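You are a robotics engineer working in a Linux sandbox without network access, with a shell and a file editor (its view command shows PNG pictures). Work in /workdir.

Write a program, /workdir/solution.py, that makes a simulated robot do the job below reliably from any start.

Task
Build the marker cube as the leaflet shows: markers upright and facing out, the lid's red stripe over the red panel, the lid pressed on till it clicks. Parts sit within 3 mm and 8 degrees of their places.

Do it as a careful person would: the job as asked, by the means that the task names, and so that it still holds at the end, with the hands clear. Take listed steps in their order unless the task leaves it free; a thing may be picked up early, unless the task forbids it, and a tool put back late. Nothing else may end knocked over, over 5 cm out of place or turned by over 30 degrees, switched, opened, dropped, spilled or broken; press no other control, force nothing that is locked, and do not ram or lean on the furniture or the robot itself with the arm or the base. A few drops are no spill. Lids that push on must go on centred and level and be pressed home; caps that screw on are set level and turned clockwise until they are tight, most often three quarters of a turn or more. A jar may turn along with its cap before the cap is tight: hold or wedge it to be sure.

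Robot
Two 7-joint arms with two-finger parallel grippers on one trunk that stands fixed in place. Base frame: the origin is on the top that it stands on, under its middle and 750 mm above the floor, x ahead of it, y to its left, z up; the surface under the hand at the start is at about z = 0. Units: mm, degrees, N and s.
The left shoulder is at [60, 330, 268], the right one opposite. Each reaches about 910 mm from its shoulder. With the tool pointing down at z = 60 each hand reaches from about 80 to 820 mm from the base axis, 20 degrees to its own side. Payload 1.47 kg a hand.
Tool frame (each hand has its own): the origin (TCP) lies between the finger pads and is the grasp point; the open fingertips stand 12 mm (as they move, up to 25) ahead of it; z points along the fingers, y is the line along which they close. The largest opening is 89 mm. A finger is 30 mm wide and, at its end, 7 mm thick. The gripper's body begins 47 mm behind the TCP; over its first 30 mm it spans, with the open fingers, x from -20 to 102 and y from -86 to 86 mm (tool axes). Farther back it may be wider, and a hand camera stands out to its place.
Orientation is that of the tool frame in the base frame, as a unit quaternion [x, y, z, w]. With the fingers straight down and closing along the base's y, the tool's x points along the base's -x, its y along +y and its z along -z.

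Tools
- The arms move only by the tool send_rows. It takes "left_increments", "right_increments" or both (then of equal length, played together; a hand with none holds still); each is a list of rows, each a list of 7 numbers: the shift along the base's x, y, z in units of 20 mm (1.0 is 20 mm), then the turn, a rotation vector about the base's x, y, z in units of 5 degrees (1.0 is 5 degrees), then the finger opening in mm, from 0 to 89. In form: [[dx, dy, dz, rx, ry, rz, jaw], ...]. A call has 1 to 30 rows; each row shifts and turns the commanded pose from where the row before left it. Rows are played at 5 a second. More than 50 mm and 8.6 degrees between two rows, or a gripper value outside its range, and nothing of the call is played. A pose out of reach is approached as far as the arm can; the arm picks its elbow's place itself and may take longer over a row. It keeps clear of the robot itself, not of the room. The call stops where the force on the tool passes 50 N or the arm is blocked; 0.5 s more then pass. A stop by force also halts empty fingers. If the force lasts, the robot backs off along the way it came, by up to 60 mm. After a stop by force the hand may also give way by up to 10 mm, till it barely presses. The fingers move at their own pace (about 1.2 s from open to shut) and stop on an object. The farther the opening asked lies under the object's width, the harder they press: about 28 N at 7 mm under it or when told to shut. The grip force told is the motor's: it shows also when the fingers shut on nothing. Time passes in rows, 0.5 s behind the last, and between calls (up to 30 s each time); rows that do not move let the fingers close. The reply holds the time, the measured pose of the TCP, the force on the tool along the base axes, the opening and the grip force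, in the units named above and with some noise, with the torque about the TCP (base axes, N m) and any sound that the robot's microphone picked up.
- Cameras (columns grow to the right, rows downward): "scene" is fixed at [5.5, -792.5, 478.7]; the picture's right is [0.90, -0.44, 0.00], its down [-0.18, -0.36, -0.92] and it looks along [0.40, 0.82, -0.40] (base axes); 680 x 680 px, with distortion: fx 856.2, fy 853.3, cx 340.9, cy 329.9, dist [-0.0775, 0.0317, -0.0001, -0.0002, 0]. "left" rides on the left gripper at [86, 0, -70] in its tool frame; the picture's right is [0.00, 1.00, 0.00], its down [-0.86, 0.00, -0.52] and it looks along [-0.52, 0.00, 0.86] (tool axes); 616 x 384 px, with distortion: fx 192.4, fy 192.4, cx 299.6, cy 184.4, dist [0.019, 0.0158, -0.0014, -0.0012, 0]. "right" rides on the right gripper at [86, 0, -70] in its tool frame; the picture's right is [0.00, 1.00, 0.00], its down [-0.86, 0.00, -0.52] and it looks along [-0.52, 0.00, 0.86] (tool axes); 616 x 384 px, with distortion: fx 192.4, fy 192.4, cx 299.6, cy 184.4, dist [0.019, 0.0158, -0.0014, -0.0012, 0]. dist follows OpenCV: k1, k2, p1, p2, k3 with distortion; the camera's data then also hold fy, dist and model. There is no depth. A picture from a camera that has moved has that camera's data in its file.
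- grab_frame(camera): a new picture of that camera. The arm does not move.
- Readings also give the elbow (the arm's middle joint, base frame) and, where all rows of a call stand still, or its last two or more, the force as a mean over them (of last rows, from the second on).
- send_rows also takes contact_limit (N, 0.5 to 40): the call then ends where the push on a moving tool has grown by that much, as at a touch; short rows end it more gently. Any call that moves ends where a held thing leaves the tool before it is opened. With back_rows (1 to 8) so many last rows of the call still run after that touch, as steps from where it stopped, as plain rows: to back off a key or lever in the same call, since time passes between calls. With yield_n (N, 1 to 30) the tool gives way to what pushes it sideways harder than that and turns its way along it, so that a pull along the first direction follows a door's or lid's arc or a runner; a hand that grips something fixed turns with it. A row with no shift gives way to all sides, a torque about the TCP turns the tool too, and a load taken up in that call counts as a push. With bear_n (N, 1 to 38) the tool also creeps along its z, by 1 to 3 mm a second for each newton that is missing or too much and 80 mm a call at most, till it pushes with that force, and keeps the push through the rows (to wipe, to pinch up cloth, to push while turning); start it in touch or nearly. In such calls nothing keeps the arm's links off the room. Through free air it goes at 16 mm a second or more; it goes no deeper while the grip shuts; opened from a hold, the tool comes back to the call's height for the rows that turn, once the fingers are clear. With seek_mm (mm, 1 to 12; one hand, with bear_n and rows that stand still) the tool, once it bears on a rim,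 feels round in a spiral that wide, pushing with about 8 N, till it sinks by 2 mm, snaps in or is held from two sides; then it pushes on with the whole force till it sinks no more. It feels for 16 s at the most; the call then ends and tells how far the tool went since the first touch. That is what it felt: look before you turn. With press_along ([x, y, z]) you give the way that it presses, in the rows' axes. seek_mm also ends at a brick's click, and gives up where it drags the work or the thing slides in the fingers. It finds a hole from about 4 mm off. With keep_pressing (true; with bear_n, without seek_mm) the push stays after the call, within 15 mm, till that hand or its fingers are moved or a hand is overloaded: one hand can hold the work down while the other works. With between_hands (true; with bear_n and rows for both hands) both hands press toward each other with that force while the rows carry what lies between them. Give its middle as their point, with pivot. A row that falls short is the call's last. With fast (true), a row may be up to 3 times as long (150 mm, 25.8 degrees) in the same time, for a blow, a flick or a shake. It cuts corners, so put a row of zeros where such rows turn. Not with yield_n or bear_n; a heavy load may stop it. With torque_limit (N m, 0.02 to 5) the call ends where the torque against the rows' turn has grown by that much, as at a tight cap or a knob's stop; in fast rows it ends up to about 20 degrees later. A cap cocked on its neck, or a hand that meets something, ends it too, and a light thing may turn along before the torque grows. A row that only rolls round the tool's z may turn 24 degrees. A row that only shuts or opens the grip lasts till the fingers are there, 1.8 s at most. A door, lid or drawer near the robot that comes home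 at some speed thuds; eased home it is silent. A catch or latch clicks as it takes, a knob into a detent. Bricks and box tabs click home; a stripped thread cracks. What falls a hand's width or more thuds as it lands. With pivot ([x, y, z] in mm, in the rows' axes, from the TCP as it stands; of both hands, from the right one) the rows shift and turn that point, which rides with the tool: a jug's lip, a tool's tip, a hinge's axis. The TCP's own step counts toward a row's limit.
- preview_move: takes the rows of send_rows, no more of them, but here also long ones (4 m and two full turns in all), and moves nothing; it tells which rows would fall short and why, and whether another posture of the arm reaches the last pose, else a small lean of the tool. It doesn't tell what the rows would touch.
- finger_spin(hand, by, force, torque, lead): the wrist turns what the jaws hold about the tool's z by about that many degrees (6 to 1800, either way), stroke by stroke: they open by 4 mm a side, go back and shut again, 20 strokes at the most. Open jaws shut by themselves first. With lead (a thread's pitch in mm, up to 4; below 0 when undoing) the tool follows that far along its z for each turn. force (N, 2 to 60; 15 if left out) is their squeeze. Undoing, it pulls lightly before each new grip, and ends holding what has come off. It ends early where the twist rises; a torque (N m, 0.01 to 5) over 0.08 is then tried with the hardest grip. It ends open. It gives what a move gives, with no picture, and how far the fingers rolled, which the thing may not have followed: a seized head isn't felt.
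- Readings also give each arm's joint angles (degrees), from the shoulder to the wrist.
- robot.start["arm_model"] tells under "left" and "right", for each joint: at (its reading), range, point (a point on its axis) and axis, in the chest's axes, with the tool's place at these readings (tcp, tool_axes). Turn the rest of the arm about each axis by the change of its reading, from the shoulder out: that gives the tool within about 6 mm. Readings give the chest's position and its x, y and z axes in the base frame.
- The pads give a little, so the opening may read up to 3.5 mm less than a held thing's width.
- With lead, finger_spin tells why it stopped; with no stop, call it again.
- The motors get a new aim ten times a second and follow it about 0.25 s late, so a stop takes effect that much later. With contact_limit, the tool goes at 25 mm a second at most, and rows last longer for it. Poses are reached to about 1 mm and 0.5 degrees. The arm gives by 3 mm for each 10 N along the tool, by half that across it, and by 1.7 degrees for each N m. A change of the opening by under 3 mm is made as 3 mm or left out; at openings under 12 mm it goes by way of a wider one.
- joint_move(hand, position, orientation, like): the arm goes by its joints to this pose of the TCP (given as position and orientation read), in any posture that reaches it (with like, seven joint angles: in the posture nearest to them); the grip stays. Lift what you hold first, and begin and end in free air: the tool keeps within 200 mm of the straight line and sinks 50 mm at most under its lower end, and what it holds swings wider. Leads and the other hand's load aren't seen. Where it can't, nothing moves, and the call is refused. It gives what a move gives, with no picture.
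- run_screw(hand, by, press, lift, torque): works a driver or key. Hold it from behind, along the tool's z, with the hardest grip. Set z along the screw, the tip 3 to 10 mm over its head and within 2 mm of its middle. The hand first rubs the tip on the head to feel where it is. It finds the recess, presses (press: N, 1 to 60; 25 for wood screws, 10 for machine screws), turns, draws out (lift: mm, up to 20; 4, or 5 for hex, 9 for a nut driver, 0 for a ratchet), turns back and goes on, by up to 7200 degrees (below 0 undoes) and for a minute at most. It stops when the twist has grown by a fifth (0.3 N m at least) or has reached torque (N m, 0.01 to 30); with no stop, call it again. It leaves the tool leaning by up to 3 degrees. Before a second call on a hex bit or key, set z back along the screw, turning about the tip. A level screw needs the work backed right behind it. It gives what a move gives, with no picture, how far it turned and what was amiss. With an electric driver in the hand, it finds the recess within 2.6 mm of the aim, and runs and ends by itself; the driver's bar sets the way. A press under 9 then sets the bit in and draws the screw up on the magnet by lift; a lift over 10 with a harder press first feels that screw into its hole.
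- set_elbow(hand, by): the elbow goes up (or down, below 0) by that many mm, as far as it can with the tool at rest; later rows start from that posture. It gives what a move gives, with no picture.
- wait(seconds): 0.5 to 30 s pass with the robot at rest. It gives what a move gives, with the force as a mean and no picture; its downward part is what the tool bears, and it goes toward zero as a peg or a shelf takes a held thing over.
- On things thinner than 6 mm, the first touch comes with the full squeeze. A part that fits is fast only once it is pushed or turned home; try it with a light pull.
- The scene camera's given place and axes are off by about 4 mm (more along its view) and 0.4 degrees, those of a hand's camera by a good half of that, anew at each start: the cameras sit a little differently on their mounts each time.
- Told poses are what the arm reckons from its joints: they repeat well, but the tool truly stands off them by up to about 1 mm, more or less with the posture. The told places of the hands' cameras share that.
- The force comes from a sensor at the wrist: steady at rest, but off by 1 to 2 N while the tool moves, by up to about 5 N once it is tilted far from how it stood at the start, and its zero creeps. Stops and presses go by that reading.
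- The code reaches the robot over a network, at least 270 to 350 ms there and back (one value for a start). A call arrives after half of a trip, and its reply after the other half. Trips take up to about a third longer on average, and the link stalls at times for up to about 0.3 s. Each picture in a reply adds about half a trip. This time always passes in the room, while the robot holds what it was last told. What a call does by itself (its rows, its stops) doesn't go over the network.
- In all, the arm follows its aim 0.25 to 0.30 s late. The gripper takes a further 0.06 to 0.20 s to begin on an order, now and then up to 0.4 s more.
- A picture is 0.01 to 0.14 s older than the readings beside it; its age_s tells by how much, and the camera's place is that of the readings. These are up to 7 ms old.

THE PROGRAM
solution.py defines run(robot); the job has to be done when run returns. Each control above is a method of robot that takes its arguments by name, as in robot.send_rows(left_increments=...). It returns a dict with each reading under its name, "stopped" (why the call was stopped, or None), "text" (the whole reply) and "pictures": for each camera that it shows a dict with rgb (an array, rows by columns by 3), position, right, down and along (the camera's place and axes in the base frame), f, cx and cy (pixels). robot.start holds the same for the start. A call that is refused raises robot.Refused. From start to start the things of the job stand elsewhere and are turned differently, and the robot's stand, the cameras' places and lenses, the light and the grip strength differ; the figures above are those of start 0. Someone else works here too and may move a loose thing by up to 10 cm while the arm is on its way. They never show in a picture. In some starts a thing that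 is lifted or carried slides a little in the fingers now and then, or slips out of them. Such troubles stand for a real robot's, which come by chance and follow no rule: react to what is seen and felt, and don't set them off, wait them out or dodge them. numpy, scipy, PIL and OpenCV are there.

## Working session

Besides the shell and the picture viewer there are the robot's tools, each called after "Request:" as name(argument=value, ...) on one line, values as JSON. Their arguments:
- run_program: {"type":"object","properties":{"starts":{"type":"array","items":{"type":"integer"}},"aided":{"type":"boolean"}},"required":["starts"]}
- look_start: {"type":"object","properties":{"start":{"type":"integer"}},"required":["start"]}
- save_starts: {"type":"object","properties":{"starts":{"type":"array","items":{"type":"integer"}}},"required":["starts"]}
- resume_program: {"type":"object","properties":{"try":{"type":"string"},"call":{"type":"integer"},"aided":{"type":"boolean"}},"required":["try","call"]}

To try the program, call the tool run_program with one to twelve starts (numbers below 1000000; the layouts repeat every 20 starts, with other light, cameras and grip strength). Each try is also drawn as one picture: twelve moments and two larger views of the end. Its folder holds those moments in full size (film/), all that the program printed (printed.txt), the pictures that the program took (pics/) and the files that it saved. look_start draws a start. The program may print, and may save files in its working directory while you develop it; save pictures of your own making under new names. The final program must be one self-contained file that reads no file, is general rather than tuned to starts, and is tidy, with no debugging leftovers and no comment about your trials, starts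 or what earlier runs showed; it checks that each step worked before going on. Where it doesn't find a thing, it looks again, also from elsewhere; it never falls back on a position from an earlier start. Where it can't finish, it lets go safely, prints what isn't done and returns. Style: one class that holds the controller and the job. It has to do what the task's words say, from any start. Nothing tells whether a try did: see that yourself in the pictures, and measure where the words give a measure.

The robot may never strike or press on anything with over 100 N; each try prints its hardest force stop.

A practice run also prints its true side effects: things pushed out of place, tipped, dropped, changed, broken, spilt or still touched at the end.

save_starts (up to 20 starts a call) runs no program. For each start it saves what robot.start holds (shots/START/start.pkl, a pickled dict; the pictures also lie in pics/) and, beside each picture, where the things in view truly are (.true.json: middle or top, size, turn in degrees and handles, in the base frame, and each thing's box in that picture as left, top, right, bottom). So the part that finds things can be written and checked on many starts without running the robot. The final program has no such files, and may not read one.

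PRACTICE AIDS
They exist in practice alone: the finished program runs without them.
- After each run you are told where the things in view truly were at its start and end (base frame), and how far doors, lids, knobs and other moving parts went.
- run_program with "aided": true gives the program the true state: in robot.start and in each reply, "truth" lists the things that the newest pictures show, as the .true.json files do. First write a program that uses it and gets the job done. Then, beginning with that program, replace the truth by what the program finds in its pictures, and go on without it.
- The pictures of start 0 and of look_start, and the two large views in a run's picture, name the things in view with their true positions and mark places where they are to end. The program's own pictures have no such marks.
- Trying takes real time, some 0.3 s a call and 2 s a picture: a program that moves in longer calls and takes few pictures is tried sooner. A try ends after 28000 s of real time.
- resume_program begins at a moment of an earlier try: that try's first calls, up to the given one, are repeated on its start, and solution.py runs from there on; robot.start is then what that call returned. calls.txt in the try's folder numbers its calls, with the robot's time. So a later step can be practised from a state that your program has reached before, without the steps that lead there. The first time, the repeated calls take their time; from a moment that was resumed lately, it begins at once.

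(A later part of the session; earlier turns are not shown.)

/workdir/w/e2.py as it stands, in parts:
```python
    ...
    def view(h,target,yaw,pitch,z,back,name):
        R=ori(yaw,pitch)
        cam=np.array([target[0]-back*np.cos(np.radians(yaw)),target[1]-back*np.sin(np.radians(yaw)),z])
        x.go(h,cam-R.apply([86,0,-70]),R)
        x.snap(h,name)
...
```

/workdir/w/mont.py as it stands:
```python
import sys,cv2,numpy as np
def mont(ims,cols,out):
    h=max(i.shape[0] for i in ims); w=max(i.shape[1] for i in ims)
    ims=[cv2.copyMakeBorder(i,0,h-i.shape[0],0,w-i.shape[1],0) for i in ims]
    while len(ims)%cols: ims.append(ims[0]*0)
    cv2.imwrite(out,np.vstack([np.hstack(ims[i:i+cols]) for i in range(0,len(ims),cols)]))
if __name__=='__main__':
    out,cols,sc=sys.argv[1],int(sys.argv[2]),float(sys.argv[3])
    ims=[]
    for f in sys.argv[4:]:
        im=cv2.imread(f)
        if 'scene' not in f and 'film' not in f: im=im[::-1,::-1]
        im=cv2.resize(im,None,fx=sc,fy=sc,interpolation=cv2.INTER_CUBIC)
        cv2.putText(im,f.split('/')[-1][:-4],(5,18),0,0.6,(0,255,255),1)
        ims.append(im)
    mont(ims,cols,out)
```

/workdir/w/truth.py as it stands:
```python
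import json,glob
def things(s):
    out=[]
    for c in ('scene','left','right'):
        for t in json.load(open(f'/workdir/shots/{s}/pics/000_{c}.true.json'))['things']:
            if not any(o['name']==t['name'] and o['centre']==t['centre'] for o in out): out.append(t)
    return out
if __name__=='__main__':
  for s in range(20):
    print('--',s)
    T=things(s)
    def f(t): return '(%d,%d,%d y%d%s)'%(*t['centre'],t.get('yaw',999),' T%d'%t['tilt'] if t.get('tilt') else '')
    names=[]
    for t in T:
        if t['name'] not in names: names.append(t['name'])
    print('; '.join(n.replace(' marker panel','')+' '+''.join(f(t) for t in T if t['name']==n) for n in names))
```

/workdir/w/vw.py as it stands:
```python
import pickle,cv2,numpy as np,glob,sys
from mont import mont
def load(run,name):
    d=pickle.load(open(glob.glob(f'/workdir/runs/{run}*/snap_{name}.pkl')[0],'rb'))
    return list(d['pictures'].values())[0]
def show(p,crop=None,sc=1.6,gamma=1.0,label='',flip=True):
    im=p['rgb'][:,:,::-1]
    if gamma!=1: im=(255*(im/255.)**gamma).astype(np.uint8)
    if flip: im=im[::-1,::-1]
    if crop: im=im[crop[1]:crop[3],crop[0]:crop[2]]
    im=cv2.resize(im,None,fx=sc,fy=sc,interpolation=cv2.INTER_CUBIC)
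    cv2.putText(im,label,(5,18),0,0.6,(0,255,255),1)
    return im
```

```bash
cd /workdir; python3 -c "
import pickle,numpy as np
np.set_printoptions(suppress=True,linewidth=200)
o=pickle.load(open('runs/005_start1/fine.pkl','rb')); last=None
for t,c,p,r,tt in o:
    if last is None or np.abs(p-last[0]).max()>0.25 or np.abs(r-last[1]).max()>.15 or t[0] in 'zud': print(t,c[[0,2,5]].round(1),(p-[330,-50,220]).round(1),'err',(p-[330,-50,220]-c[:3]).round(1),r.round(1) if t in('rz','zy','xy') else '')
    last=p,r
"
```

```text
x+ [0.2 0.  0. ] [ 0.2 -0.2  0.3] err [-0.  -0.2  0.3] 
x+ [0.6 0.  0. ] [ 1.5 -0.5  0.1] err [ 0.9 -0.5  0.1] 
x+ [1.6 0.  0. ] [ 2.2 -0.9  0.2] err [ 0.6 -0.9  0.2] 
x+ [2.2 0.  0. ] [ 2.4 -0.4  0.1] err [ 0.2 -0.4  0.1] 
x+ [2.8 0.  0. ] [ 3.5 -0.7  0.2] err [ 0.7 -0.7  0.2] 
x+ [3.8 0.  0. ] [ 4.5 -0.3  0.2] err [ 0.7 -0.3  0.2] 
x+ [4.4 0.  0. ] [ 5.2 -0.3 -0.1] err [ 0.8 -0.3 -0.1] 
x- [4. 0. 0.] [4.  0.  0.1] err [-0.   0.   0.1] 
x- [2.8 0.  0. ] [ 3.2  0.1 -0.1] err [ 0.4  0.1 -0.1] 
x- [1.8 0.  0. ] [ 1.9 -0.3 -0.1] err [ 0.1 -0.3 -0.1] 
x- [0.6 0.  0. ] [ 0.8  0.1 -0.1] err [ 0.2  0.1 -0.1] 
z [-0. -2.  0.] [ 0.9  0.1 -1.6] err [0.9 0.1 0.4] 
z [-0. -4.  0.] [ 1.  -0.2 -3.6] err [ 1.  -0.2  0.4] 
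z [-0. -6.  0.] [ 0.8  0.  -5.7] err [0.8 0.  0.3] 
z [-0. -8.  0.] [ 0.6 -0.1 -8. ] err [ 0.6 -0.1  0. ] 
z [ -0. -10.   0.] [  0.5  -0.1 -10. ] err [ 0.5 -0.1  0. ] 
z [ -0. -12.   0.] [  0.5  -0.2 -12. ] err [ 0.5 -0.2  0. ] 
z [ -0. -14.   0.] [  0.6   0.  -14. ] err [0.6 0.  0. ] 
z [ -0. -16.   0.] [  0.4  -0.3 -16.2] err [ 0.4 -0.3 -0.2] 
z [ -0. -18.   0.] [  0.4  -0.2 -18.3] err [ 0.4 -0.2 -0.3] 
z [ -0. -20.   0.] [  0.6  -0.2 -20.1] err [ 0.6 -0.2 -0.1] 
z [ -0. -22.   0.] [  0.2  -0.3 -22.3] err [ 0.2 -0.3 -0.3] 
z [ -0. -24.   0.] [  0.5  -0.1 -24.3] err [ 0.5 -0.1 -0.3] 
zc [ -0. -22.   0.] [  0.5  -0.1 -21.8] err [ 0.5 -0.1  0.2] 
zc [ -0. -20.   0.] [  0.4  -0.1 -20.1] err [ 0.4 -0.1 -0.1] 
zc [ -0. -18.   0.] [  0.2  -0.5 -17.8] err [ 0.2 -0.5  0.2] 
zc [ -0. -16.   0.] [  0.3  -0.3 -16.1] err [ 0.3 -0.3 -0.1] 
zc [ -0. -14.   0.] [  0.2  -0.4 -14.1] err [ 0.2 -0.4 -0.1] 
zc [ -0. -12.   0.] [  0.3  -0.4 -11.9] err [ 0.3 -0.4  0.1] 
zc [ -0. -10.   0.] [  0.2  -0.3 -10.1] err [ 0.2 -0.3 -0.1] 
zc [-0. -8.  0.] [ 0.  -0.3 -8.2] err [ 0.  -0.3 -0.2] 
zc [-0. -6.  0.] [ 0.3 -0.1 -6.1] err [ 0.3 -0.1 -0.1] 
zc [-0. -4.  0.] [ 0.1 -0.3 -3.9] err [ 0.1 -0.3  0.1] 
zc [-0. -2.  0.] [ 0.3  0.  -1.2] err [0.3 0.  0.8] 
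zc [-0.  0.  0.] [ 0.2 -0.1  0.5] err [ 0.2 -0.1  0.5] 
zy [-0. -2.  0.] [ 0.2 -0.2 -1.9] err [ 0.2 -0.2  0.1] [ 0.1  0.1 -0.1]
zy [-0. -4.  0.] [ 0.2 -0.3 -4.1] err [ 0.2 -0.3 -0.1] [ 0.   0.  -0.1]
zy [-0. -6.  0.] [ 0.  -0.1 -5.9] err [ 0.  -0.1  0.1] [ 0.1  0.1 -0.1]
zy [-0. -8.  0.] [ 0.5  0.  -8. ] err [0.5 0.  0. ] [ 0.1  0.1 -0.1]
zy [ -0. -10.   0.] [ 0.3 -0.1 -9.9] err [ 0.3 -0.1  0.1] [ 0.1  0.1 -0.1]
zy [ -0. -12.   0.] [  0.3  -0.2 -11.8] err [ 0.3 -0.2  0.2] [ 0.1  0.1 -0.1]
xy [  0.6 -12.    0. ] [  1.2  -0.5 -11.9] err [ 0.6 -0.5  0.1] [ 0.1  0.1 -0.1]
xy [  1.5 -12.    0. ] [  2.3  -0.9 -12.1] err [ 0.8 -0.9 -0.1] [ 0.1  0.1 -0.1]
up [ 1.8 -2.   0. ] [ 2.3 -0.5 -1.6] err [ 0.5 -0.5  0.4] 
dn [  1.8 -12.    0. ] [  2.5  -0.2 -11.6] err [ 0.7 -0.2  0.4] 
up [ 1.8 -2.   0. ] [ 2.2 -0.6 -1.9] err [ 0.4 -0.6  0.1] 
dn [  1.8 -12.    0. ] [  2.4  -0.4 -12. ] err [ 0.6 -0.4  0. ] 
up [ 1.8 -2.   0. ] [ 1.9 -0.7 -1.7] err [ 0.1 -0.7  0.3] 
dn [  1.8 -12.    0. ] [  2.3  -0.4 -11.5] err [ 0.5 -0.4  0.5] 
up [ 1.8 -2.   0. ] [ 1.8 -0.3 -1.8] err [ 0.  -0.3  0.2] 
dn [  1.8 -12.    0. ] [  2.3  -0.2 -11.2] err [ 0.5 -0.2  0.8] 
up [ 1.8 -2.   0. ] [ 1.7 -0.5 -1.9] err [-0.1 -0.5  0.1] 
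dn [  1.8 -12.    0. ] [  2.2  -0.3 -11.9] err [ 0.4 -0.3  0.1] 
up [ 1.8 -2.   0. ] [ 2.  -0.2 -1.7] err [ 0.2 -0.2  0.3] 
dn [  1.8 -12.    0. ] [  2.3  -0.2 -11.8] err [ 0.5 -0.2  0.2] 
rz [  1.8 -12.    0.3] [  2.2  -0.3 -11.7] err [ 0.4 -0.3  0.3] [0.1 0.1 0.5]
rz [  1.8 -12.    0.8] [  2.2  -0.3 -11.7] err [ 0.4 -0.3  0.3] [0.1 0.1 0.9]
rz [  1.8 -12.    1.3] [  2.2  -0.3 -11.8] err [ 0.4 -0.3  0.2] [0.1 0.1 1.4]
rz [  1.8 -12.    1.8] [  2.2  -0.3 -11.8] err [ 0.4 -0.3  0.2] [0.1 0.1 2. ]
```

```bash
cd /workdir
cd w; python3 -c "
from vw import *
L=[('0','L1'),('3','L2'),('6','L0'),('9','L1'),('14','R2'),('15','R1'),('25','R3'),('50','R1'),('50','L2')]
mont([show(load('004_start'+s,n),label=s+n,sc=1.05) for s,n in L],3,'a.png')
"
```

```text
(no output)
```

View /workdir/w/a.png

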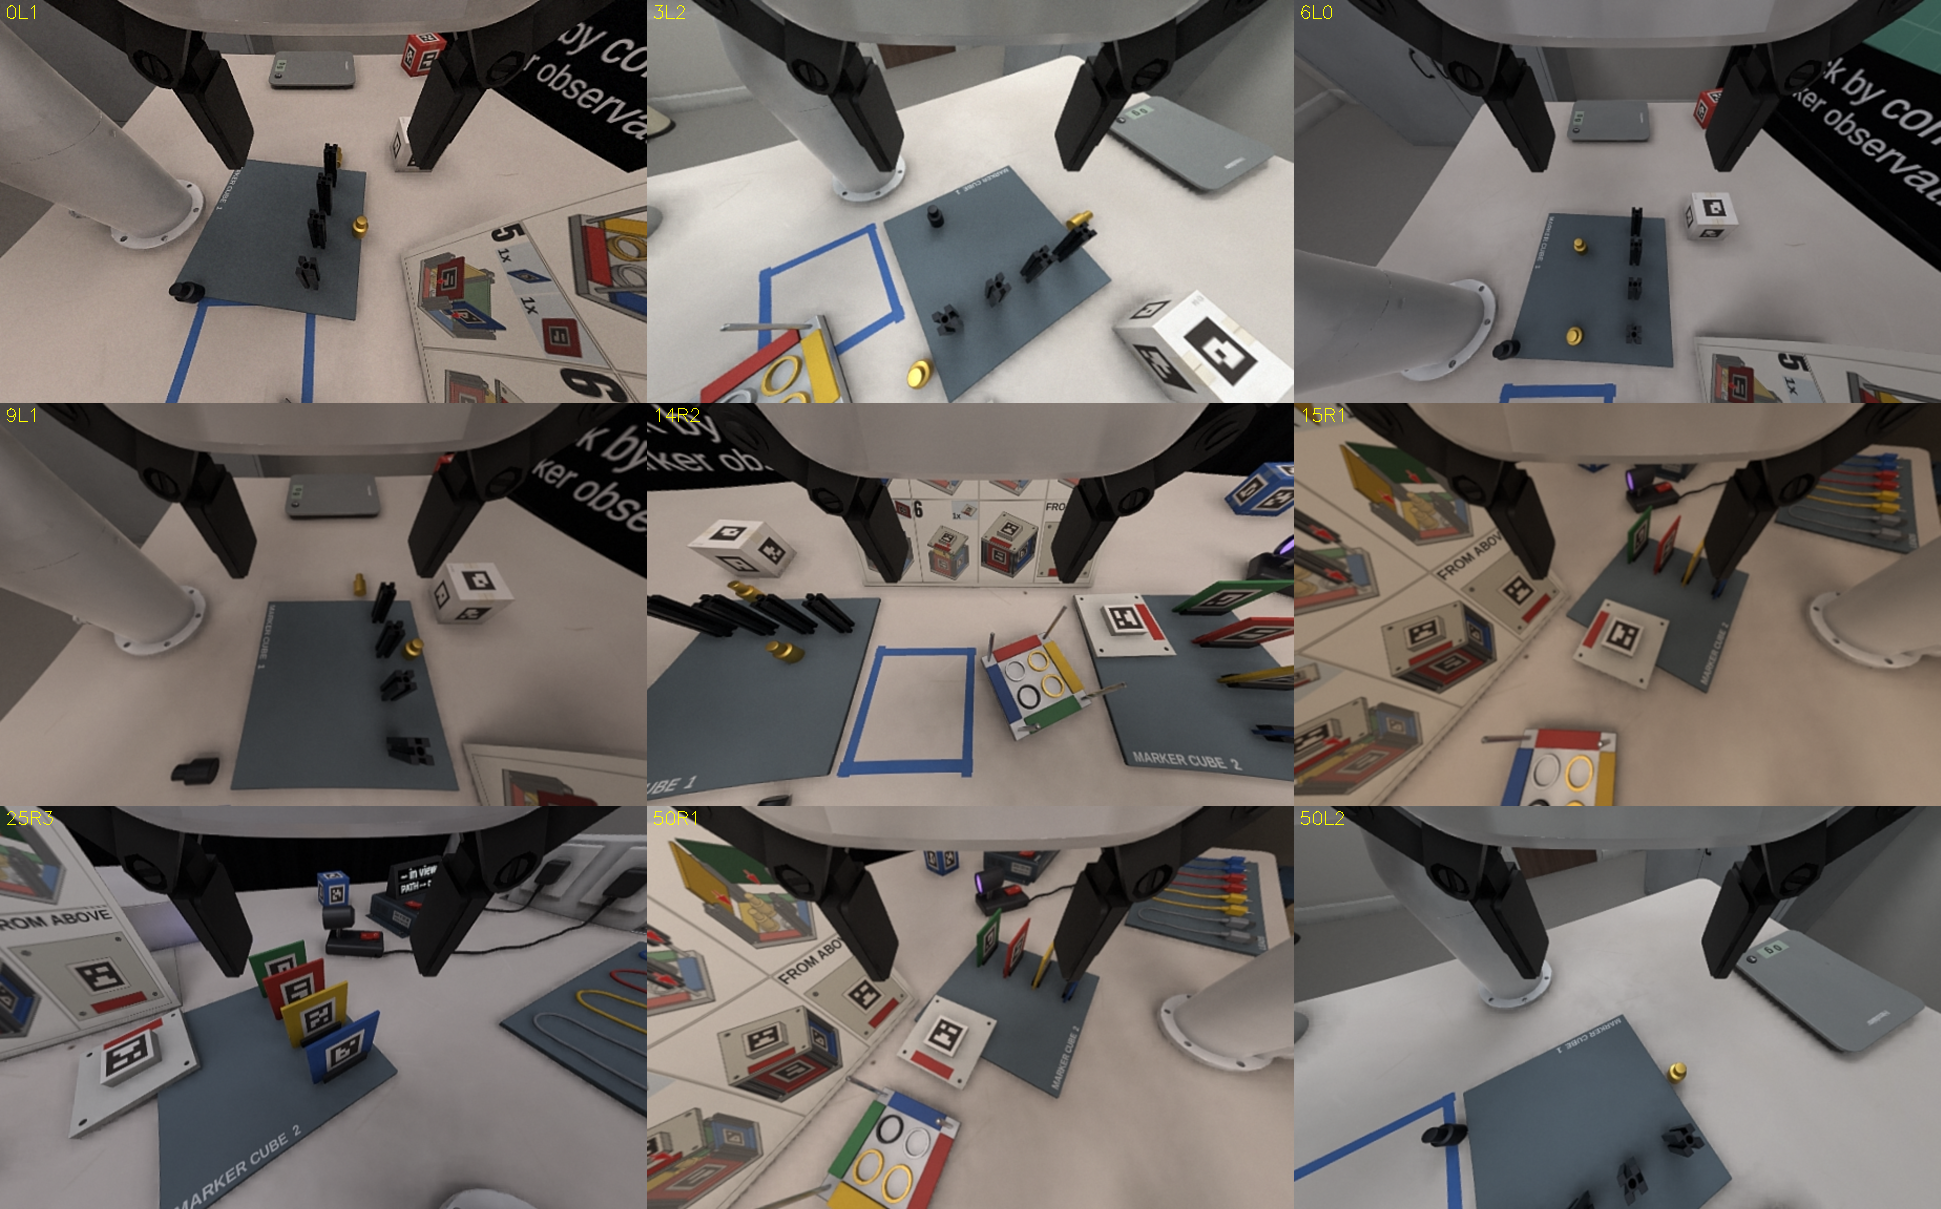

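```bash
mkdir -p /workdir/src; cd /workdir/src; cat > a_head.py <<'E'
"""Builds the marker cube with two arms, guided by the hand cameras.

Units are mm, degrees and N. A pose is a 4 x 4 matrix in the robot's base frame.
"""
from itertools import product
from types import SimpleNamespace

import cv2
import numpy as np
from scipy.spatial.transform import Rotation


# ---------------------------------------------------------------- poses

UP = np.array([0.0, 0.0, 1.0])


def shift(x=0.0, y=0.0, z=0.0):
    pose = np.eye(4)
    pose[:3, 3] = x, y, z
    return pose


def turn(x=0.0, y=0.0, z=0.0):
    """The pose that turns by a rotation vector."""
    pose = np.eye(4)
    pose[:3, :3] = Rotation.from_rotvec([x, y, z], degrees=True).as_matrix()
    return pose


def inverse(pose):
    result = np.eye(4)
    result[:3, :3] = pose[:3, :3].T
    result[:3, 3] = -pose[:3, 3] @ pose[:3, :3]
    return result


def apply(pose, points):
    return np.asarray(points, float) @ pose[:3, :3].T + pose[:3, 3]


def nudged(pose, step):
    """The pose shifted by step[:3] and turned about its origin by step[3:], in base axes."""
    result = turn(*step[3:]) @ pose
    result[:3, 3] = pose[:3, 3] + step[:3]
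    return result


def step_between(start, end):
    """The step with which nudged() takes start to end."""
    rotation = Rotation.from_matrix(end[:3, :3] @ start[:3, :3].T)
    return np.r_[end[:3, 3] - start[:3, 3], rotation.as_rotvec(degrees=True)]


def wrap(angle, period=360.0):
    return (angle + period / 2) % period - period / 2


def bearing(vector):
    return np.degrees(np.arctan2(vector[1], vector[0]))


def heading(angle):
    return np.array([np.cos(np.radians(angle)), np.sin(np.radians(angle)), 0.0])


def tilt(pose):
    return np.degrees(np.arccos(np.clip(pose[2, 2], -1, 1)))


def unit(vectors):
    return vectors / np.maximum(np.linalg.norm(vectors, axis=-1, keepdims=True), 1e-9)


def gap(a, b):
    """The level distance between two poses."""
    return np.linalg.norm(a[:2, 3] - b[:2, 3])


def tool_pose(position, yaw, pitch=0.0):
    """Fingers down, the camera looking toward yaw; a pitch swings the fingers that way too."""
    return shift(*position) @ turn(z=yaw) @ turn(y=180 - pitch)


def tool_yaw(pose):
    return bearing(pose[:, 1]) - 90

E
cat > b_shapes.py <<'E'

# ---------------------------------------------------------------- shapes of the parts

GROUND, RED, GREEN, BLUE, YELLOW, DARK, LIGHT, UNSURE = range(8)


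def box(colour, centre, size):
    return SimpleNamespace(colour=colour, centre=np.array(centre, float), half=np.array(size) / 2, bore=None)


def tube(colour, centre, diameter, height, bore=0.0):
    """An upright cylinder, hollow if it has a bore."""
    half = np.array([diameter, diameter, height]) / 2
    return SimpleNamespace(colour=colour, centre=np.array(centre, float), half=half, bore=bore / 2)


def spaced(half, spacing):
    count = max(1, round(2 * half / spacing))
    return ((np.arange(count) + 0.5) / count * 2 - 1) * half


def solid_edges(solid, spacing):
    """Points on a solid's edges, each followed by the edge's direction."""
    rows = []
    if solid.bore is None:
        for along in range(3):
            if solid.half[along] < 0.2:
                continue
            across = [axis for axis in range(3) if axis != along]
            for signs in product(*[(-1, 1) if solid.half[axis] > 0.2 else (0,) for axis in across]):
                for place in spaced(solid.half[along], spacing):
                    offset = np.eye(3)[along] * place
                    offset[across] = solid.half[across] * signs
                    rows.append([*(solid.centre + offset), *np.eye(3)[along]])
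        return rows
    for radius, end in product({solid.half[0], solid.bore} - {0}, (-1, 1) if solid.half[2] > 0.2 else (0,)):
        for angle in spaced(180, min(30, np.degrees(spacing / radius))):
            rows.append([*(solid.centre + radius * heading(angle) + end * solid.half[2] * UP), *heading(angle + 90)])
    return rows


def shape(solids, spacing=2.0):
    edges = np.array([row for solid in solids if solid.colour != UNSURE for row in solid_edges(solid, spacing)])
    low = np.min([solid.centre - solid.half for solid in solids], axis=0)
    high = np.max([solid.centre + solid.half for solid in solids], axis=0)
    return SimpleNamespace(solids=solids, edges=edges.reshape(-1, 6), spacing=spacing, low=low, high=high)


def marker(centre, across, up, side, rows):
    """A black square with white cells, printed on a face."""
    across, up = np.array(across, float), np.array(up, float)
    out, face, cell = np.cross(across, up), np.abs(across + up), side / 6
    solids = [box(DARK, centre, face * side + 0.02 * np.abs(out))]
    for row, column in product(range(4), repeat=2):
        if rows[row][column] == "1":
            middle = centre + cell * ((column - 1.5) * across + (1.5 - row) * up)
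            solids.append(box(LIGHT, middle, face * cell + 0.04 * np.abs(out)))
    return solids

E
cat > c_parts.py <<'E'

DECK = 12.0            # height of the base plate, on which weights and posts stand
SILL_TOP = 18.0        # height of the coloured sills, on which the panels stand
ROD_TOP = 102.0
ROD_PITCH = 46.0       # rods, sills and panels lie this far from the middle
RING_PITCH = 18.5
POST_LENGTH = 80.0
PANEL_WIDTH, PANEL_HEIGHT = 82.0, 74.0
LID_PLATE, LID_HEIGHT, LID_KNOB = 9.0, 21.0, 48.0
BOARD = 8.0            # thickness of the kitting boards

SIDES = {RED: 0, BLUE: 90, GREEN: 180, YELLOW: 270}    # each side's turn from the red one, which faces -y
CORNERS = list(product((-1, 1), repeat=2))
RINGS = {(-1, -1): YELLOW, (-1, 1): YELLOW, (1, 1): DARK, (1, -1): UNSURE}
MARKERS = {}


def base_shape():
    solids = [box(LIGHT, (0, 0, DECK / 2), (110, 110, DECK))]
    for colour, side in SIDES.items():
        centre = ROD_PITCH * heading(side - 90) + UP * (DECK + SILL_TOP) / 2
        solids.append(box(colour, centre, (*((18, 73) if side % 180 else (73, 18)), SILL_TOP - DECK)))
    for (x, y), colour in RINGS.items():
        solids.append(tube(colour, (x * RING_PITCH, y * RING_PITCH, DECK + 3), 29.4, 6, 23.4))
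        solids.append(tube(UNSURE, (x * ROD_PITCH, y * ROD_PITCH, (DECK + ROD_TOP) / 2), 5, ROD_TOP - DECK))
    return shape(solids)


def weight_shape(colour):
    return shape([tube(colour, (0, 0, 13), 22, 26), tube(colour, (0, 0, 33), 14, 14)], 1.5)


def post_shape():
    solids = [box(DARK, (x * 5.9, y * 5.9, POST_LENGTH / 2), (6.2, 6.2, POST_LENGTH)) for x, y in CORNERS]
    return shape(solids + [box(DARK, (0, 0, POST_LENGTH / 2), (8.7, 8.7, POST_LENGTH))], 1.5)


def panel_shape(colour):
    """A panel stands on its origin; its marker faces -y."""
    middle = np.array([0, -2, PANEL_HEIGHT / 2])
    return shape([box(colour, (0, 0, PANEL_HEIGHT / 2), (PANEL_WIDTH, 4, PANEL_HEIGHT)),
                  box(LIGHT, middle, (52, 0.01, 52)),
                  *marker(middle, (1, 0, 0), UP, 42, ("0000",)*4)])


def lid_shape():
    """The lid lies on its origin; its stripe is toward -y."""
    solids = [box(LIGHT, (0, 0, LID_PLATE / 2), (110, 110, LID_PLATE)),
              box(LIGHT, (0, 0, LID_HEIGHT / 2), (LID_KNOB, LID_KNOB, LID_HEIGHT)),
              box(RED, (0, -44, LID_PLATE), (64, 16, 0.02)),
              *marker(UP * LID_HEIGHT, (1, 0, 0), (0, 1, 0), 38.4, ("1011", "0000", "0110", "1111"))]
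    holes = [tube(DARK, (x * ROD_PITCH, y * ROD_PITCH, LID_PLATE), 6, 0.02) for x, y in CORNERS]
    return shape(solids + holes)

E
cat > d_rays.py <<'E'

# ---------------------------------------------------------------- cameras and rays

def project(view, points, camera=None):
    """The pixels at which a view sees points; those behind or far beside it go far outside."""
    local = apply(inverse(view.camera if camera is None else camera), points)
    depth = np.maximum(local[..., 2], 1e-3)
    x, y = np.clip(local[..., 0] / depth, -3, 3), np.clip(local[..., 1] / depth, -3, 3)
    k1, k2, p1, p2, k3 = view.dist
    r2 = x * x + y * y
    gain = 1 + r2 * (k1 + r2 * (k2 + r2 * k3))
    pixels = np.stack([x * gain + 2 * p1 * x * y + p2 * (r2 + 2 * x * x),
                       y * gain + 2 * p2 * x * y + p1 * (r2 + 2 * y * y)], -1) * view.focal + view.centre
    pixels[(local[..., 2] < 5) | (r2 > 5)] = -1000
    return pixels


def in_picture(view, pixels, margin):
    size = np.array(view.rgb.shape[1::-1])
    return np.all((pixels >= margin) & (pixels <= size - 1 - margin), axis=-1)


def sample(image, pixels):
    """The image's values at an array of pixels, interpolated; zero outside."""
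    flat = pixels.reshape(-1, 2).astype(np.float32)
    padded = np.resize(flat, (len(flat) // 256 + 1, 256, 2))
    values = cv2.remap(image, padded, None, cv2.INTER_LINEAR)
    return values.reshape(-1, *image.shape[2:])[:len(flat)].reshape(pixels.shape[:-1] + image.shape[2:])


def slab_span(origin, rays, low, high):
    first, second = (low - origin) / rays, (high - origin) / rays
    return np.minimum(first, second).max(-1), np.maximum(first, second).min(-1)


def circle_span(origin, rays, radius):
    a = rays[:, 0] ** 2 + rays[:, 1] ** 2
    b = rays[:, :2] @ origin[:2]
    square = b * b - a * (origin[:2] @ origin[:2] - radius ** 2)
    root = np.sqrt(np.maximum(square, 0))
    return np.where(square > 0, (-b - root) / a, np.inf), (-b + root) / a


def first_hit(solid, origin, rays):
    """How far each ray goes till it meets a solid."""
    origin = origin - solid.centre
    if solid.bore is None:
        near, far = slab_span(origin, rays, -solid.half, solid.half)
    else:
        near, far = slab_span(origin[2:], rays[:, 2:], -solid.half[2], solid.half[2])
        enter, leave = circle_span(origin, rays, solid.half[0])
        near, far = np.maximum(near, enter), np.minimum(far, leave)
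        if solid.bore:
            enter, leave = circle_span(origin, rays, solid.bore)
            near = np.where((enter < near) & (near < leave), leave, near)
    return np.where((near < far) & (near > 0), near, np.inf)


def cast(bodies, origin, rays):
    """For each ray: the distance, the colour and the index of the body that it meets first."""
    distance, colour, owner = np.full(len(rays), np.inf), np.full(len(rays), GROUND), np.full(len(rays), -1)
    for index, body in enumerate(bodies):
        start = apply(inverse(body.pose), origin)
        local = rays @ body.pose[:3, :3] + 1e-12
        near, far = slab_span(start, local, body.shape.low, body.shape.high)
        chosen = np.flatnonzero((near < far) & (far > 0))
        for solid in body.shape.solids if len(chosen) else ():
            hit = first_hit(solid, start, local[chosen])
            closer = hit < distance[chosen]
            won = chosen[closer]
            distance[won], colour[won], owner[won] = hit[closer], solid.colour, index
    return distance, colour, owner


def pixel_rays(view, pixels):
    matrix = np.array([[view.focal[0], 0, view.centre[0]], [0, view.focal[1], view.centre[1]], [0, 0, 1]])
    flat = cv2.undistortPoints(pixels.reshape(-1, 1, 2).astype(float), matrix, view.dist).reshape(-1, 2)
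    return unit(np.c_[flat, np.ones(len(flat))]) @ view.camera[:3, :3].T

E
cd ../w; cat > core.py <<'E'
import glob
for _f in sorted(glob.glob('/workdir/src/[a-h]_*.py')): exec(compile(open(_f).read(),_f,'exec'))
from vw import load, show, mont
from truth import things
def cam_of(p):
    T=np.eye(4); T[:3,:3]=Rotation.from_matrix(np.array([p['right'],p['down'],p['along']]).T).as_matrix(); T[:3,3]=p['position']; return T
def rawview(p): return SimpleNamespace(rgb=p['rgb'].astype(np.float32),camera=cam_of(p),focal=np.array([p['f'],p['fy']]),centre=np.array([p['cx'],p['cy']]),dist=np.array(p['dist']))
_T={}
def truth_bodies(s):
    out=[]
    T=list(things(s%20))
    if s%20==0: T.append(dict(name='steel weight',centre=[157,207,28],yaw=0,tilt=0))
    if s%20==3: T.append(dict(name='blue marker panel',centre=[210,-208,45],yaw=-90,tilt=0))
    for t in T:
        n=t['name']
        if 'yaw' not in t: continue
        P=shift(*t['centre'])@turn(z=t['yaw'])
        if n not in _T:
            if n=='cube base': _T[n]=base_shape()
            elif 'weight' in n: _T[n]=weight_shape(YELLOW if 'brass' in n else DARK)
            elif 'post' in n: _T[n]=post_shape()
            elif 'panel' in n: _T[n]=panel_shape(dict(red=RED,green=GREEN,blue=BLUE,yellow=YELLOW)[n.split()[0]])
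            elif n=='cube lid': _T[n]=lid_shape()
            else: continue
        sh=_T[n]
        if t['tilt']==90: P=P@turn(x=90)
        out.append(SimpleNamespace(name=n,shape=sh,pose=P@shift(z=-sh.high[2]/2),tilt=t['tilt']))
    return out
E
cat > cstat.py <<'E'
from core import *
np.set_printoptions(precision=2,suppress=True,linewidth=200)
for s in (0,3,6,9,14,15,25,50):
  B=truth_bodies(s)
  for names in (('L0','L1','L2'),('R0','R1','R2','R3')):
    acc={}; whites=[]
    for n in names:
        v=rawview(load(f'004_start{s}',n))
        yy,xx=np.mgrid[:384,:616]; px=np.stack([xx,yy],-1); rays=pixel_rays(v,px)
        d,c,o=cast(B,v.camera[:3,3],rays)
        G=v.camera[:3,3]+rays*(-v.camera[2,3]/np.minimum(rays[:,2],-1e-6))[:,None]
        ok=((G[:,0]>130)&(G[:,0]<420)&(abs(G[:,1]-30)<520)&(yy.ravel()<210))
        pix=v.rgb.reshape(-1,3); t=pix[ok]; l=t.mean(1); hi=np.percentile(l,95)
        w=np.median(t[l>0.8*hi],0); whites.append(w.round())
        key=(np.array([['base','brass','steel','post','panel','lid'].index([k for k in ('base','brass','steel','post','panel','lid') if k in b.name][0]) for b in B]+[7])[o]*8+c).reshape(384,616).astype(np.uint8)
        er=(cv2.erode(key,np.ones((5,5)))==cv2.dilate(key,np.ones((5,5))))&(yy<210)
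        for k in np.unique(key[er]): acc.setdefault(k,[]).append(v.rgb[er&(key==k)]/w)
        acc.setdefault(56,[])[:]=acc.get(56,[])[:0]+[pix[ok&(o<0)&(pix.mean(1)<0.6*w.mean())]/w]
    print(s,names[0][0],*whites)
    nm=lambda k:['base','brass','steel','post','panel','lid','','bd'][k//8]+'-RGBYDLU'[k%8]
    if s in (0,3,15,25): print('    ',*[f"{nm(k)}{np.median(np.vstack(a),0)}"+(str(np.percentile(np.vstack(a).mean(1),[10,90])) if k%8 in (0,5) else '') for k,a in sorted(acc.items()) if len(np.vstack(a))>20])
E
python3 cstat.py
```

```text
0 L [171. 155. 145.] [168. 152. 143.] [157. 141. 132.]
     brassY[0.92 0.79 0.39] steelD[0.08 0.09 0.11][0.04 0.24] postD[0.06 0.06 0.08][0.01 0.27] bd-[0.43 0.5  0.57][0.44 0.54]
0 R [138. 130. 123.] [148. 139. 130.] [133. 127. 120.] [161. 154. 145.]
     baseR[0.77 0.35 0.35] baseG[0.32 0.53 0.39] baseB[0.26 0.38 0.63] baseY[0.96 0.81 0.35] baseL[1.13 1.19 1.09] baseU[0.74 0.73 0.72] brassY[0.68 0.56 0.24] postD[0.05 0.06 0.07][0.01 0.19] panelR[0.4  0.11 0.1 ] panelG[0.19 0.34 0.23] panelB[0.11 0.18 0.34] panelY[0.45 0.36 0.1 ] panelD[0.24 0.22 0.21][0.08 0.5 ] lidR[0.81 0.34 0.34] lidD[0.32 0.29 0.29][0.25 1.14] lidL[0.95 0.97 0.98] bd-[0.39 0.45 0.5 ][0.26 0.52]
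3 L [182. 178. 174.] [162. 159. 156.] [188. 185. 181.]
     baseR[0.83 0.34 0.33] baseG[0.39 0.67 0.48] baseB[0.36 0.52 0.87] baseY[1.08 0.92 0.35] baseL[1.01 1.05 1.08] baseU[0.62 0.62 0.6 ] brassY[1.08 0.93 0.48] steelD[0.13 0.15 0.17][0.05 0.38] postD[0.1  0.12 0.13][0.03 0.3 ] bd-[0.47 0.55 0.6 ][0.47 0.58]
3 R [171. 168. 164.] [165. 165. 161.] [159. 157. 153.] [156. 154. 150.]
     baseR[0.83 0.35 0.34] baseG[0.36 0.67 0.45] baseB[0.3  0.45 0.78] baseY[1.09 0.93 0.32] baseL[0.92 0.97 1.01] baseU[0.57 0.55 0.54] brassY[0.89 0.73 0.33] postD[0.08 0.09 0.1 ][0.02 0.16] panelR[0.67 0.2  0.18] panelG[0.21 0.43 0.27] panelB[0.16 0.22 0.37] panelY[0.75 0.61 0.16] panelD[0.39 0.38 0.38][0.17 0.77] panelL[0.8  0.75 0.67] lidR[0.81 0.35 0.34] lidD[0.28 0.27 0.27][0.23 0.3 ] lidL[0.94 0.96 0.96] bd-[0.47 0.56 0.61][0.37 0.59]
6 L [141. 136. 134.] [147. 141. 139.] [136. 130. 129.]
6 R [147. 137. 134.] [159. 149. 146.] [153. 143. 141.] [148. 137. 134.]
9 L [143. 129. 120.] [129. 116. 108.] [141. 128. 119.]
9 R [159. 149. 141.] [147. 137. 129.] [146. 134. 127.] [144. 133. 126.]
14 L [159. 141. 129.] [184. 164. 151.] [180. 161. 147.]
14 R [191. 176. 165.] [171. 158. 148.] [163. 150. 142.] [178. 164. 154.]
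15 L [146. 139. 126.] [121. 116. 105.] [140. 134. 121.]
     baseG[0.4  0.66 0.49] baseL[1.04 1.1  1.19] brassY[0.79 0.67 0.32] steelD[0.14 0.15 0.16][0.09 0.23] postD[0.12 0.15 0.17][0.03 0.27] bd-[0.46 0.54 0.61][0.46 0.57]
15 R [153. 132. 114.] [150. 130. 113.] [143. 124. 107.] [164. 143. 124.]
     baseR[0.86 0.38 0.36] baseG[0.33 0.54 0.39] baseB[0.34 0.49 0.85] baseY[1.01 0.86 0.35] baseL[1.13 1.19 1.27] baseU[0.75 0.72 0.71] brassY[0.52 0.45 0.21] postD[0.06 0.06 0.07][0.01 0.18] panelR[0.55 0.18 0.15] panelG[0.19 0.36 0.22] panelB[0.16 0.27 0.48] panelY[0.63 0.5  0.11] panelD[0.43 0.41 0.4 ][0.15 0.65] lidR[0.86 0.35 0.33] lidD[0.48 0.45 0.46][0.28 1.2 ] lidL[1.03 1.06 1.08] bd-[0.46 0.53 0.59][0.39 0.56]
25 L [176. 169. 171.] [175. 168. 171.] [172. 165. 168.]
     baseG[0.5  0.67 0.56] baseY[1.03 0.88 0.39] baseL[0.64 0.65 0.67] brassY[0.97 0.84 0.46] steelD[0.18 0.19 0.21][0.13 0.49] postD[0.15 0.17 0.2 ][0.06 0.3 ] bd-[0.46 0.54 0.61][0.45 0.57]
25 R [156. 149. 150.] [129. 124. 125.] [132. 126. 127.] [138. 132. 133.]
     baseR[0.88 0.38 0.38] baseG[0.36 0.67 0.46] baseB[0.33 0.49 0.86] baseY[0.98 0.82 0.31] baseD[0.98 1.04 1.1 ][0.23 1.12] baseL[1.11 1.16 1.22] baseU[0.94 0.94 0.95] brassY[0.48 0.4  0.19] postD[0.05 0.06 0.08][0.01 0.15] panelR[0.53 0.15 0.13] panelG[0.18 0.39 0.24] panelB[0.16 0.28 0.53] panelY[0.62 0.51 0.12] panelD[0.31 0.3  0.29][0.14 0.77] lidR[0.89 0.34 0.33] lidD[0.41 0.4  0.4 ][0.28 1.22] lidL[1.04 1.08 1.08] bd-[0.46 0.54 0.6 ][0.43 0.56]
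50 L [168. 165. 163.] [156. 153. 153.] [151. 149. 149.]
50 R [164. 149. 140.] [160. 145. 136.] [153. 139. 130.] [165. 151. 142.]
```

```bash
cd /workdir/src; cat > e_see.py <<'E'

# ---------------------------------------------------------------- colours

def ramp(values, low, high):
    return np.clip((values - low) / (high - low), 0, 1)


def table_colour(view):
    """The colour of the bare table, which is the brightest large thing below the camera."""
    rows, columns = np.mgrid[2:int(view.centre[1]) + 20:4, 2:view.rgb.shape[1]:4]
    rays = pixel_rays(view, np.stack([columns, rows], -1))
    colours = view.rgb[rows, columns].reshape(-1, 3)
    ground = view.camera[:3, 3] - rays * (view.camera[2, 3] / np.minimum(rays[:, 2], -1e-3))[:, None]
    below = (abs(ground[:, 0] - 300) < 220) & (abs(ground[:, 1]) < 700)
    plain = colours.min(1) > 0.65 * colours.max(1)
    colours = colours[below & plain] if (below & plain).sum() > 200 else colours
    brightness = colours.mean(1)
    return np.median(colours[brightness > 0.8 * np.percentile(brightness, 95)], axis=0)


def colour_maps(view):
    """For each pixel, how well it matches each colour, from 0 to 1."""
    red, green, blue = np.moveaxis(cv2.GaussianBlur(view.rgb, (0, 0), 0.6) / table_colour(view), -1, 0)
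    top = np.maximum(np.maximum(red, green), blue)
    scale = top + 0.08
    maps = np.zeros(top.shape + (8,), np.float32)
    maps[..., RED] = ramp((red - np.maximum(green, blue)) / scale, 0.18, 0.42)
    maps[..., GREEN] = ramp((green - np.maximum(red, blue)) / scale, 0.05, 0.2)
    maps[..., BLUE] = ramp((blue - np.maximum(red, green)) / scale, 0.15, 0.31)
    maps[..., YELLOW] = ramp((np.minimum(red, green) - blue) / scale, 0.1, 0.32)
    plain = 1 - maps.max(-1)
    maps[..., DARK] = plain * ramp(-top, -0.62, -0.15)
    maps[..., LIGHT] = plain * ramp(top, 0.35, 0.9)
    return maps


def colours_at(view, pixels):
    return np.concatenate([sample(half, pixels) for half in view.maps], axis=-1)


def make_view(picture, camera, gripper):
    view = SimpleNamespace(rgb=picture["rgb"].astype(np.float32), camera=camera, gripper=gripper,
                           focal=np.array([picture["f"], picture.get("fy", picture["f"])]),
                           centre=np.array([picture["cx"], picture["cy"]]),
                           dist=np.array(picture.get("dist", np.zeros(5)), float))
    maps = colour_maps(view)
    view.maps = [np.ascontiguousarray(maps[..., :4]), np.ascontiguousarray(maps[..., 4:])]
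    return view


# ---------------------------------------------------------------- fitting shapes to pictures

def side_lines(body, origin):
    """Points on the lines where the sight from origin grazes the body's cylinders."""
    rows = [np.empty((0, 6))]
    for solid in body.shape.solids:
        offset = (apply(inverse(body.pose), origin) - solid.centre)[:2]
        if solid.bore is None or solid.half[2] < 4 or np.linalg.norm(offset) <= solid.half[0]:
            continue
        spread = np.degrees(np.arccos(solid.half[0] / np.linalg.norm(offset)))
        for sign, height in product((-1, 1), spaced(solid.half[2], body.shape.spacing)):
            point = solid.centre + solid.half[0] * heading(bearing(offset) + sign * spread) + height * UP
            rows.append([[*point, *UP]])
    return np.vstack(rows)


def outline(view, body, others):
    """The body's edges that part two colours in this view."""
    origin = view.camera[:3, 3]
    edges = np.vstack([body.shape.edges, side_lines(body, origin)])
    edges = edges[in_picture(view, project(view, apply(body.pose, edges[:, :3])), 5)]
    points = apply(body.pose, edges[:, :3])
    rays, reach = unit(points - origin), np.linalg.norm(points - origin, axis=1)
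    across = np.cross(rays, edges[:, 3:] @ body.pose[:3, :3].T)
    length, across = np.linalg.norm(across, axis=1), unit(across)
    offsets = np.array([-0.05, 0.05, -1.3, 1.3]) / view.focal[0]
    probes = unit(rays + offsets[:, None, None] * across).reshape(-1, 3)
    distance, colour, owner = (found.reshape(4, -1) for found in cast([body, view.gripper, *others], origin, probes))
    keep = (((owner[:2] == 0) & (abs(distance[:2] - reach) < 1.5)).any(0) & (distance[:2].min(0) > reach - 1.5)
            & (colour[0] != colour[1]) & (colour[:2] == colour[2:]).all(0) & (colour != UNSURE).all(0)
            & (colour[0] + colour[1] != LIGHT + GROUND) & (length > 0.25))
    points, across = points[keep], across[keep]
    pixels = project(view, points)
    along = unit(project(view, points + 0.1 * edges[keep, 3:] @ body.pose[:3, :3].T) - pixels)
    normals = along[:, ::-1] * [1, -1]
    normals *= np.sign(np.sum(normals * (project(view, points + 0.1 * across) - pixels), axis=1))[:, None]
    return SimpleNamespace(view=view, local=edges[keep, :3], normals=normals, before=colour[0, keep],
                           after=colour[1, keep])


def match_edges(edges, pixels, reach):
    """Looks across each expected edge for its change of colour; sets target and weight."""
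    steps = np.arange(-reach - 2, reach + 2.01, 0.5)
    each, along = np.arange(len(pixels)), edges.normals[:, ::-1] * [1, -1]
    line = pixels[:, None] + steps[:, None] * edges.normals[:, None]
    strips = line + np.array([-1, 0, 1])[:, None, None, None] * along[:, None]
    colours = colours_at(edges.view, strips).mean(0)
    colours[..., LIGHT] *= 0.5
    level = colours[each, :, edges.after] - colours[each, :, edges.before]
    change = (level[:, 4:] - level[:, :-4])[:, 2:-2]
    best = np.argmax(change * (1 - 0.3 * (steps[4:-4] / reach) ** 2), axis=1)
    strength, best = change[each, best], best + 4
    rgb = sample(edges.view.rgb, strips).mean(0)
    profile = np.einsum("nsc,nc->ns", rgb, rgb[each, best + 3] - rgb[each, best - 3])
    slope = np.zeros_like(profile)
    slope[:, 1:-1] = profile[:, 2:] - profile[:, :-2]
    best += np.argmax(slope[each[:, None], best[:, None] + np.arange(-2, 3)], axis=1) - 2
    left, middle, right = (slope[each, best + step] for step in (-1, 0, 1))
    peak = np.clip((right - left) / (2 * np.maximum(2 * middle - left - right, 1e-6)), -1, 1)
    edges.target = pixels + (steps[best] + 0.5 * peak)[:, None] * edges.normals
    edges.weight = ramp(strength, 0.08, 0.3) * in_picture(edges.view, edges.target, 3)


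def edge_errors(edges, pose, camera=None):
    pixels = project(edges.view, apply(pose, edges.local), camera)
    return np.sum((pixels - edges.target) * edges.normals, axis=1)


def robust_solve(errors, weights, values, spreads, tolerance):
    """Gauss-Newton with outliers cut off; spreads say how far each value may be from zero."""
    free = np.flatnonzero(spreads)
    for _ in range(4):
        current = errors(values)
        slopes = np.stack([(errors(values + 0.01 * np.eye(len(values))[k]) - current) / 0.01 for k in free], 1)
        trust = weights / (1 + (current / tolerance) ** 2) ** 2
        prior = 1 / spreads[free] ** 2
        values = values.copy()
        values[free] -= np.linalg.solve(slopes.T * trust @ slopes + np.diag(prior),
                                        slopes.T * trust @ current + prior * values[free])
    return values


def fit(body, views, others, spreads, reaches=(5, 3, 2, 1.5), frame=None):
    """Moves a body till its outline lies on the pictures' edges.

    spreads say how freely it may shift along and turn about the axes of frame.
    Returns the moved body, with the share of its outline that was found as its score.
    """
    frame = shift(*body.pose[:3, 3]) if frame is None else frame
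    values, spreads = np.zeros(6), np.array(spreads, float)

    def pose_at(step):
        return frame @ nudged(np.eye(4), step) @ inverse(frame) @ body.pose

    def errors(step):
        return np.concatenate([edge_errors(edges, pose_at(step)) for edges in found])

    moved = SimpleNamespace(**vars(body))
    moved.score, moved.seen = 0.0, 0
    for reach in reaches:
        found = [edges for edges in (outline(view, moved, others) for view in views) if len(edges.local)]
        moved.seen = sum(len(edges.local) for edges in found)
        if moved.seen < 10:
            moved.score = 0.0
            break
        for edges in found:
            match_edges(edges, project(edges.view, apply(moved.pose, edges.local)), reach)
        weights = np.concatenate([edges.weight for edges in found])
        values = robust_solve(errors, weights, values, spreads, 0.6 * reach)
        moved.pose = pose_at(values)
        moved.score = float(np.mean((weights > 0.2) & (abs(errors(values)) < 1)))
    return moved

E
cat > f_grip.py <<'E'

# ---------------------------------------------------------------- the gripper

def finger_reach(opening):
    """How far the fingertips stand ahead of the TCP; the fingers swing on links 55 mm long."""
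    return np.sqrt(55 ** 2 - (opening / 2 - 8.2) ** 2) - 30


def gripper_body(pose, opening):
    """The parts of the gripper that hide things from its camera, a little oversize."""
    tip, inner = finger_reach(opening), opening / 2 - 1
    solids = [box(UNSURE, (0, 0, -90), (76, 110, 86))]
    for side in (-1, 1):
        solids += [box(UNSURE, (0, side * (inner + 5), tip - 24), (34, 10, 52)),
                   box(UNSURE, (0, side * (inner + 8), tip - 39), (34, 16, 40)),
                   box(UNSURE, (0, side * (inner + 17), tip - 55), (38, 30, 40))]
    return SimpleNamespace(shape=shape(solids), pose=pose)

E
cd ../w; cat >> core.py <<'E'
import pickle
def mount_of(start,h):
    T=np.eye(4); T[:3,:3]=Rotation.from_quat(start[h+'_orientation']).as_matrix(); T[:3,3]=start[h+'_position']
    return inverse(T)@cam_of(start['pictures'][h])
def mkview(p,mount,opening=89,corr=np.eye(4)):
    c=cam_of(p); v=make_view(p,c@corr,gripper_body(c@inverse(mount),opening)); v.told=c; return v
def overlay(v,bodies,others=(),sc=3,pad=25,grip=False,label='',gamma=0.7,crop=None):
    im=(255*(v.rgb[:,:,::-1]/255.)**gamma).astype(np.uint8)
    if grip:
        yy,xx=np.mgrid[:384,:616]; d,c,o=cast([v.gripper],v.camera[:3,3],pixel_rays(v,np.stack([xx,yy],-1)))
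        im[(o==0).reshape(384,616),2]=150
    im=cv2.resize(im,None,fx=sc,fy=sc,interpolation=cv2.INTER_CUBIC); allp=[]
    for b in bodies:
        e=outline(v,b,[o for o in list(bodies)+list(others) if o is not b])
        if not len(e.local): continue
        px=project(v,apply(b.pose,e.local)); match_edges(e,px,1.5); er=edge_errors(e,b.pose); allp.append(px)
        for p,w,r in zip(px,e.weight,er): cv2.circle(im,tuple(((p+.5)*sc-.5).round().astype(int).tolist()),1,(0,255,0) if w>.2 and abs(r)<1 else (255,0,255),-1)
    if crop is not None: lo,hi=np.array(crop[:2]),np.array(crop[2:])
    elif allp and not grip: a=np.vstack(allp); lo=np.maximum(a.min(0)-pad,0); hi=a.max(0)+pad
    else: lo,hi=np.array([0,0]),np.array([616,384])
    im=im[int(lo[1]*sc):int(hi[1]*sc),int(lo[0]*sc):int(hi[0]*sc)][::-1,::-1].copy()
    cv2.putText(im,label,(3,14),0,0.5,(0,255,255),1); return im
np.set_printoptions(precision=2,suppress=True,linewidth=200)
E
cat > t1.py <<'E'
from core import *
import time,os
st=pickle.load(open('/workdir/shots/0/start.pkl','rb')); M={h:mount_of(st,h) for h in ('left','right')}
B=truth_bodies(0); base=B[0]
names=sorted([os.path.basename(f)[5:-4] for f in glob.glob('/workdir/runs/003*/snap_br*')],key=lambda n:int(n.split('_')[-1]))
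ims=[]
for n in names:
    v=mkview(load('003',n),M['right']); t=time.time()
    b=fit(base,[v],[],[20,20,20,5,5,10])
    print(n,step_between(base.pose,b.pose),'%.2f'%b.score,b.seen,'%.2f s'%(time.time()-t))
    if len(ims)<2: ims.append(overlay(v,[b],sc=3.5))
for j in (60,14,4): ims.append(overlay(mkview(load('003',f'jaw{j}'),M['left'],j),[],sc=1,grip=True))
ims.append(overlay(v,[],sc=1,grip=True))
mont(ims,3,'a.png')
E
python3 t1.py
```

```text
br_0_24 [-3.23  1.05  3.41 -1.06  1.49 -0.35] 0.88 562 0.08 s
br_-36_25 [-1.52  2.5   2.39  0.17  0.46 -0.43] 0.96 555 0.07 s
br_-81_26 [ 0.53  3.47  2.79  0.73  0.05 -0.3 ] 0.98 554 0.07 s
br_-126_27 [ 2.3   1.75  2.78  0.91 -0.23 -0.34] 0.90 552 0.07 s
br_-171_28 [ 3.26 -0.06  3.1   0.49 -1.42 -0.46] 0.91 572 0.07 s
br_-126_29 [ 2.26  1.8   2.88  0.83 -0.41 -0.36] 0.92 553 0.08 s
br_-60_30 [-0.69  3.12  2.87  0.54  0.22 -0.36] 0.96 588 0.07 s
br_0_31 [-3.31  0.89  3.13 -1.07  1.38 -0.39] 0.89 560 0.07 s
br_30_32 [-3.16 -0.71  2.9  -0.95  0.93 -0.39] 0.89 552 0.07 s
br_54_33 [-2.4  -1.51  2.65 -1.09  0.42 -0.39] 0.90 557 0.07 s
```

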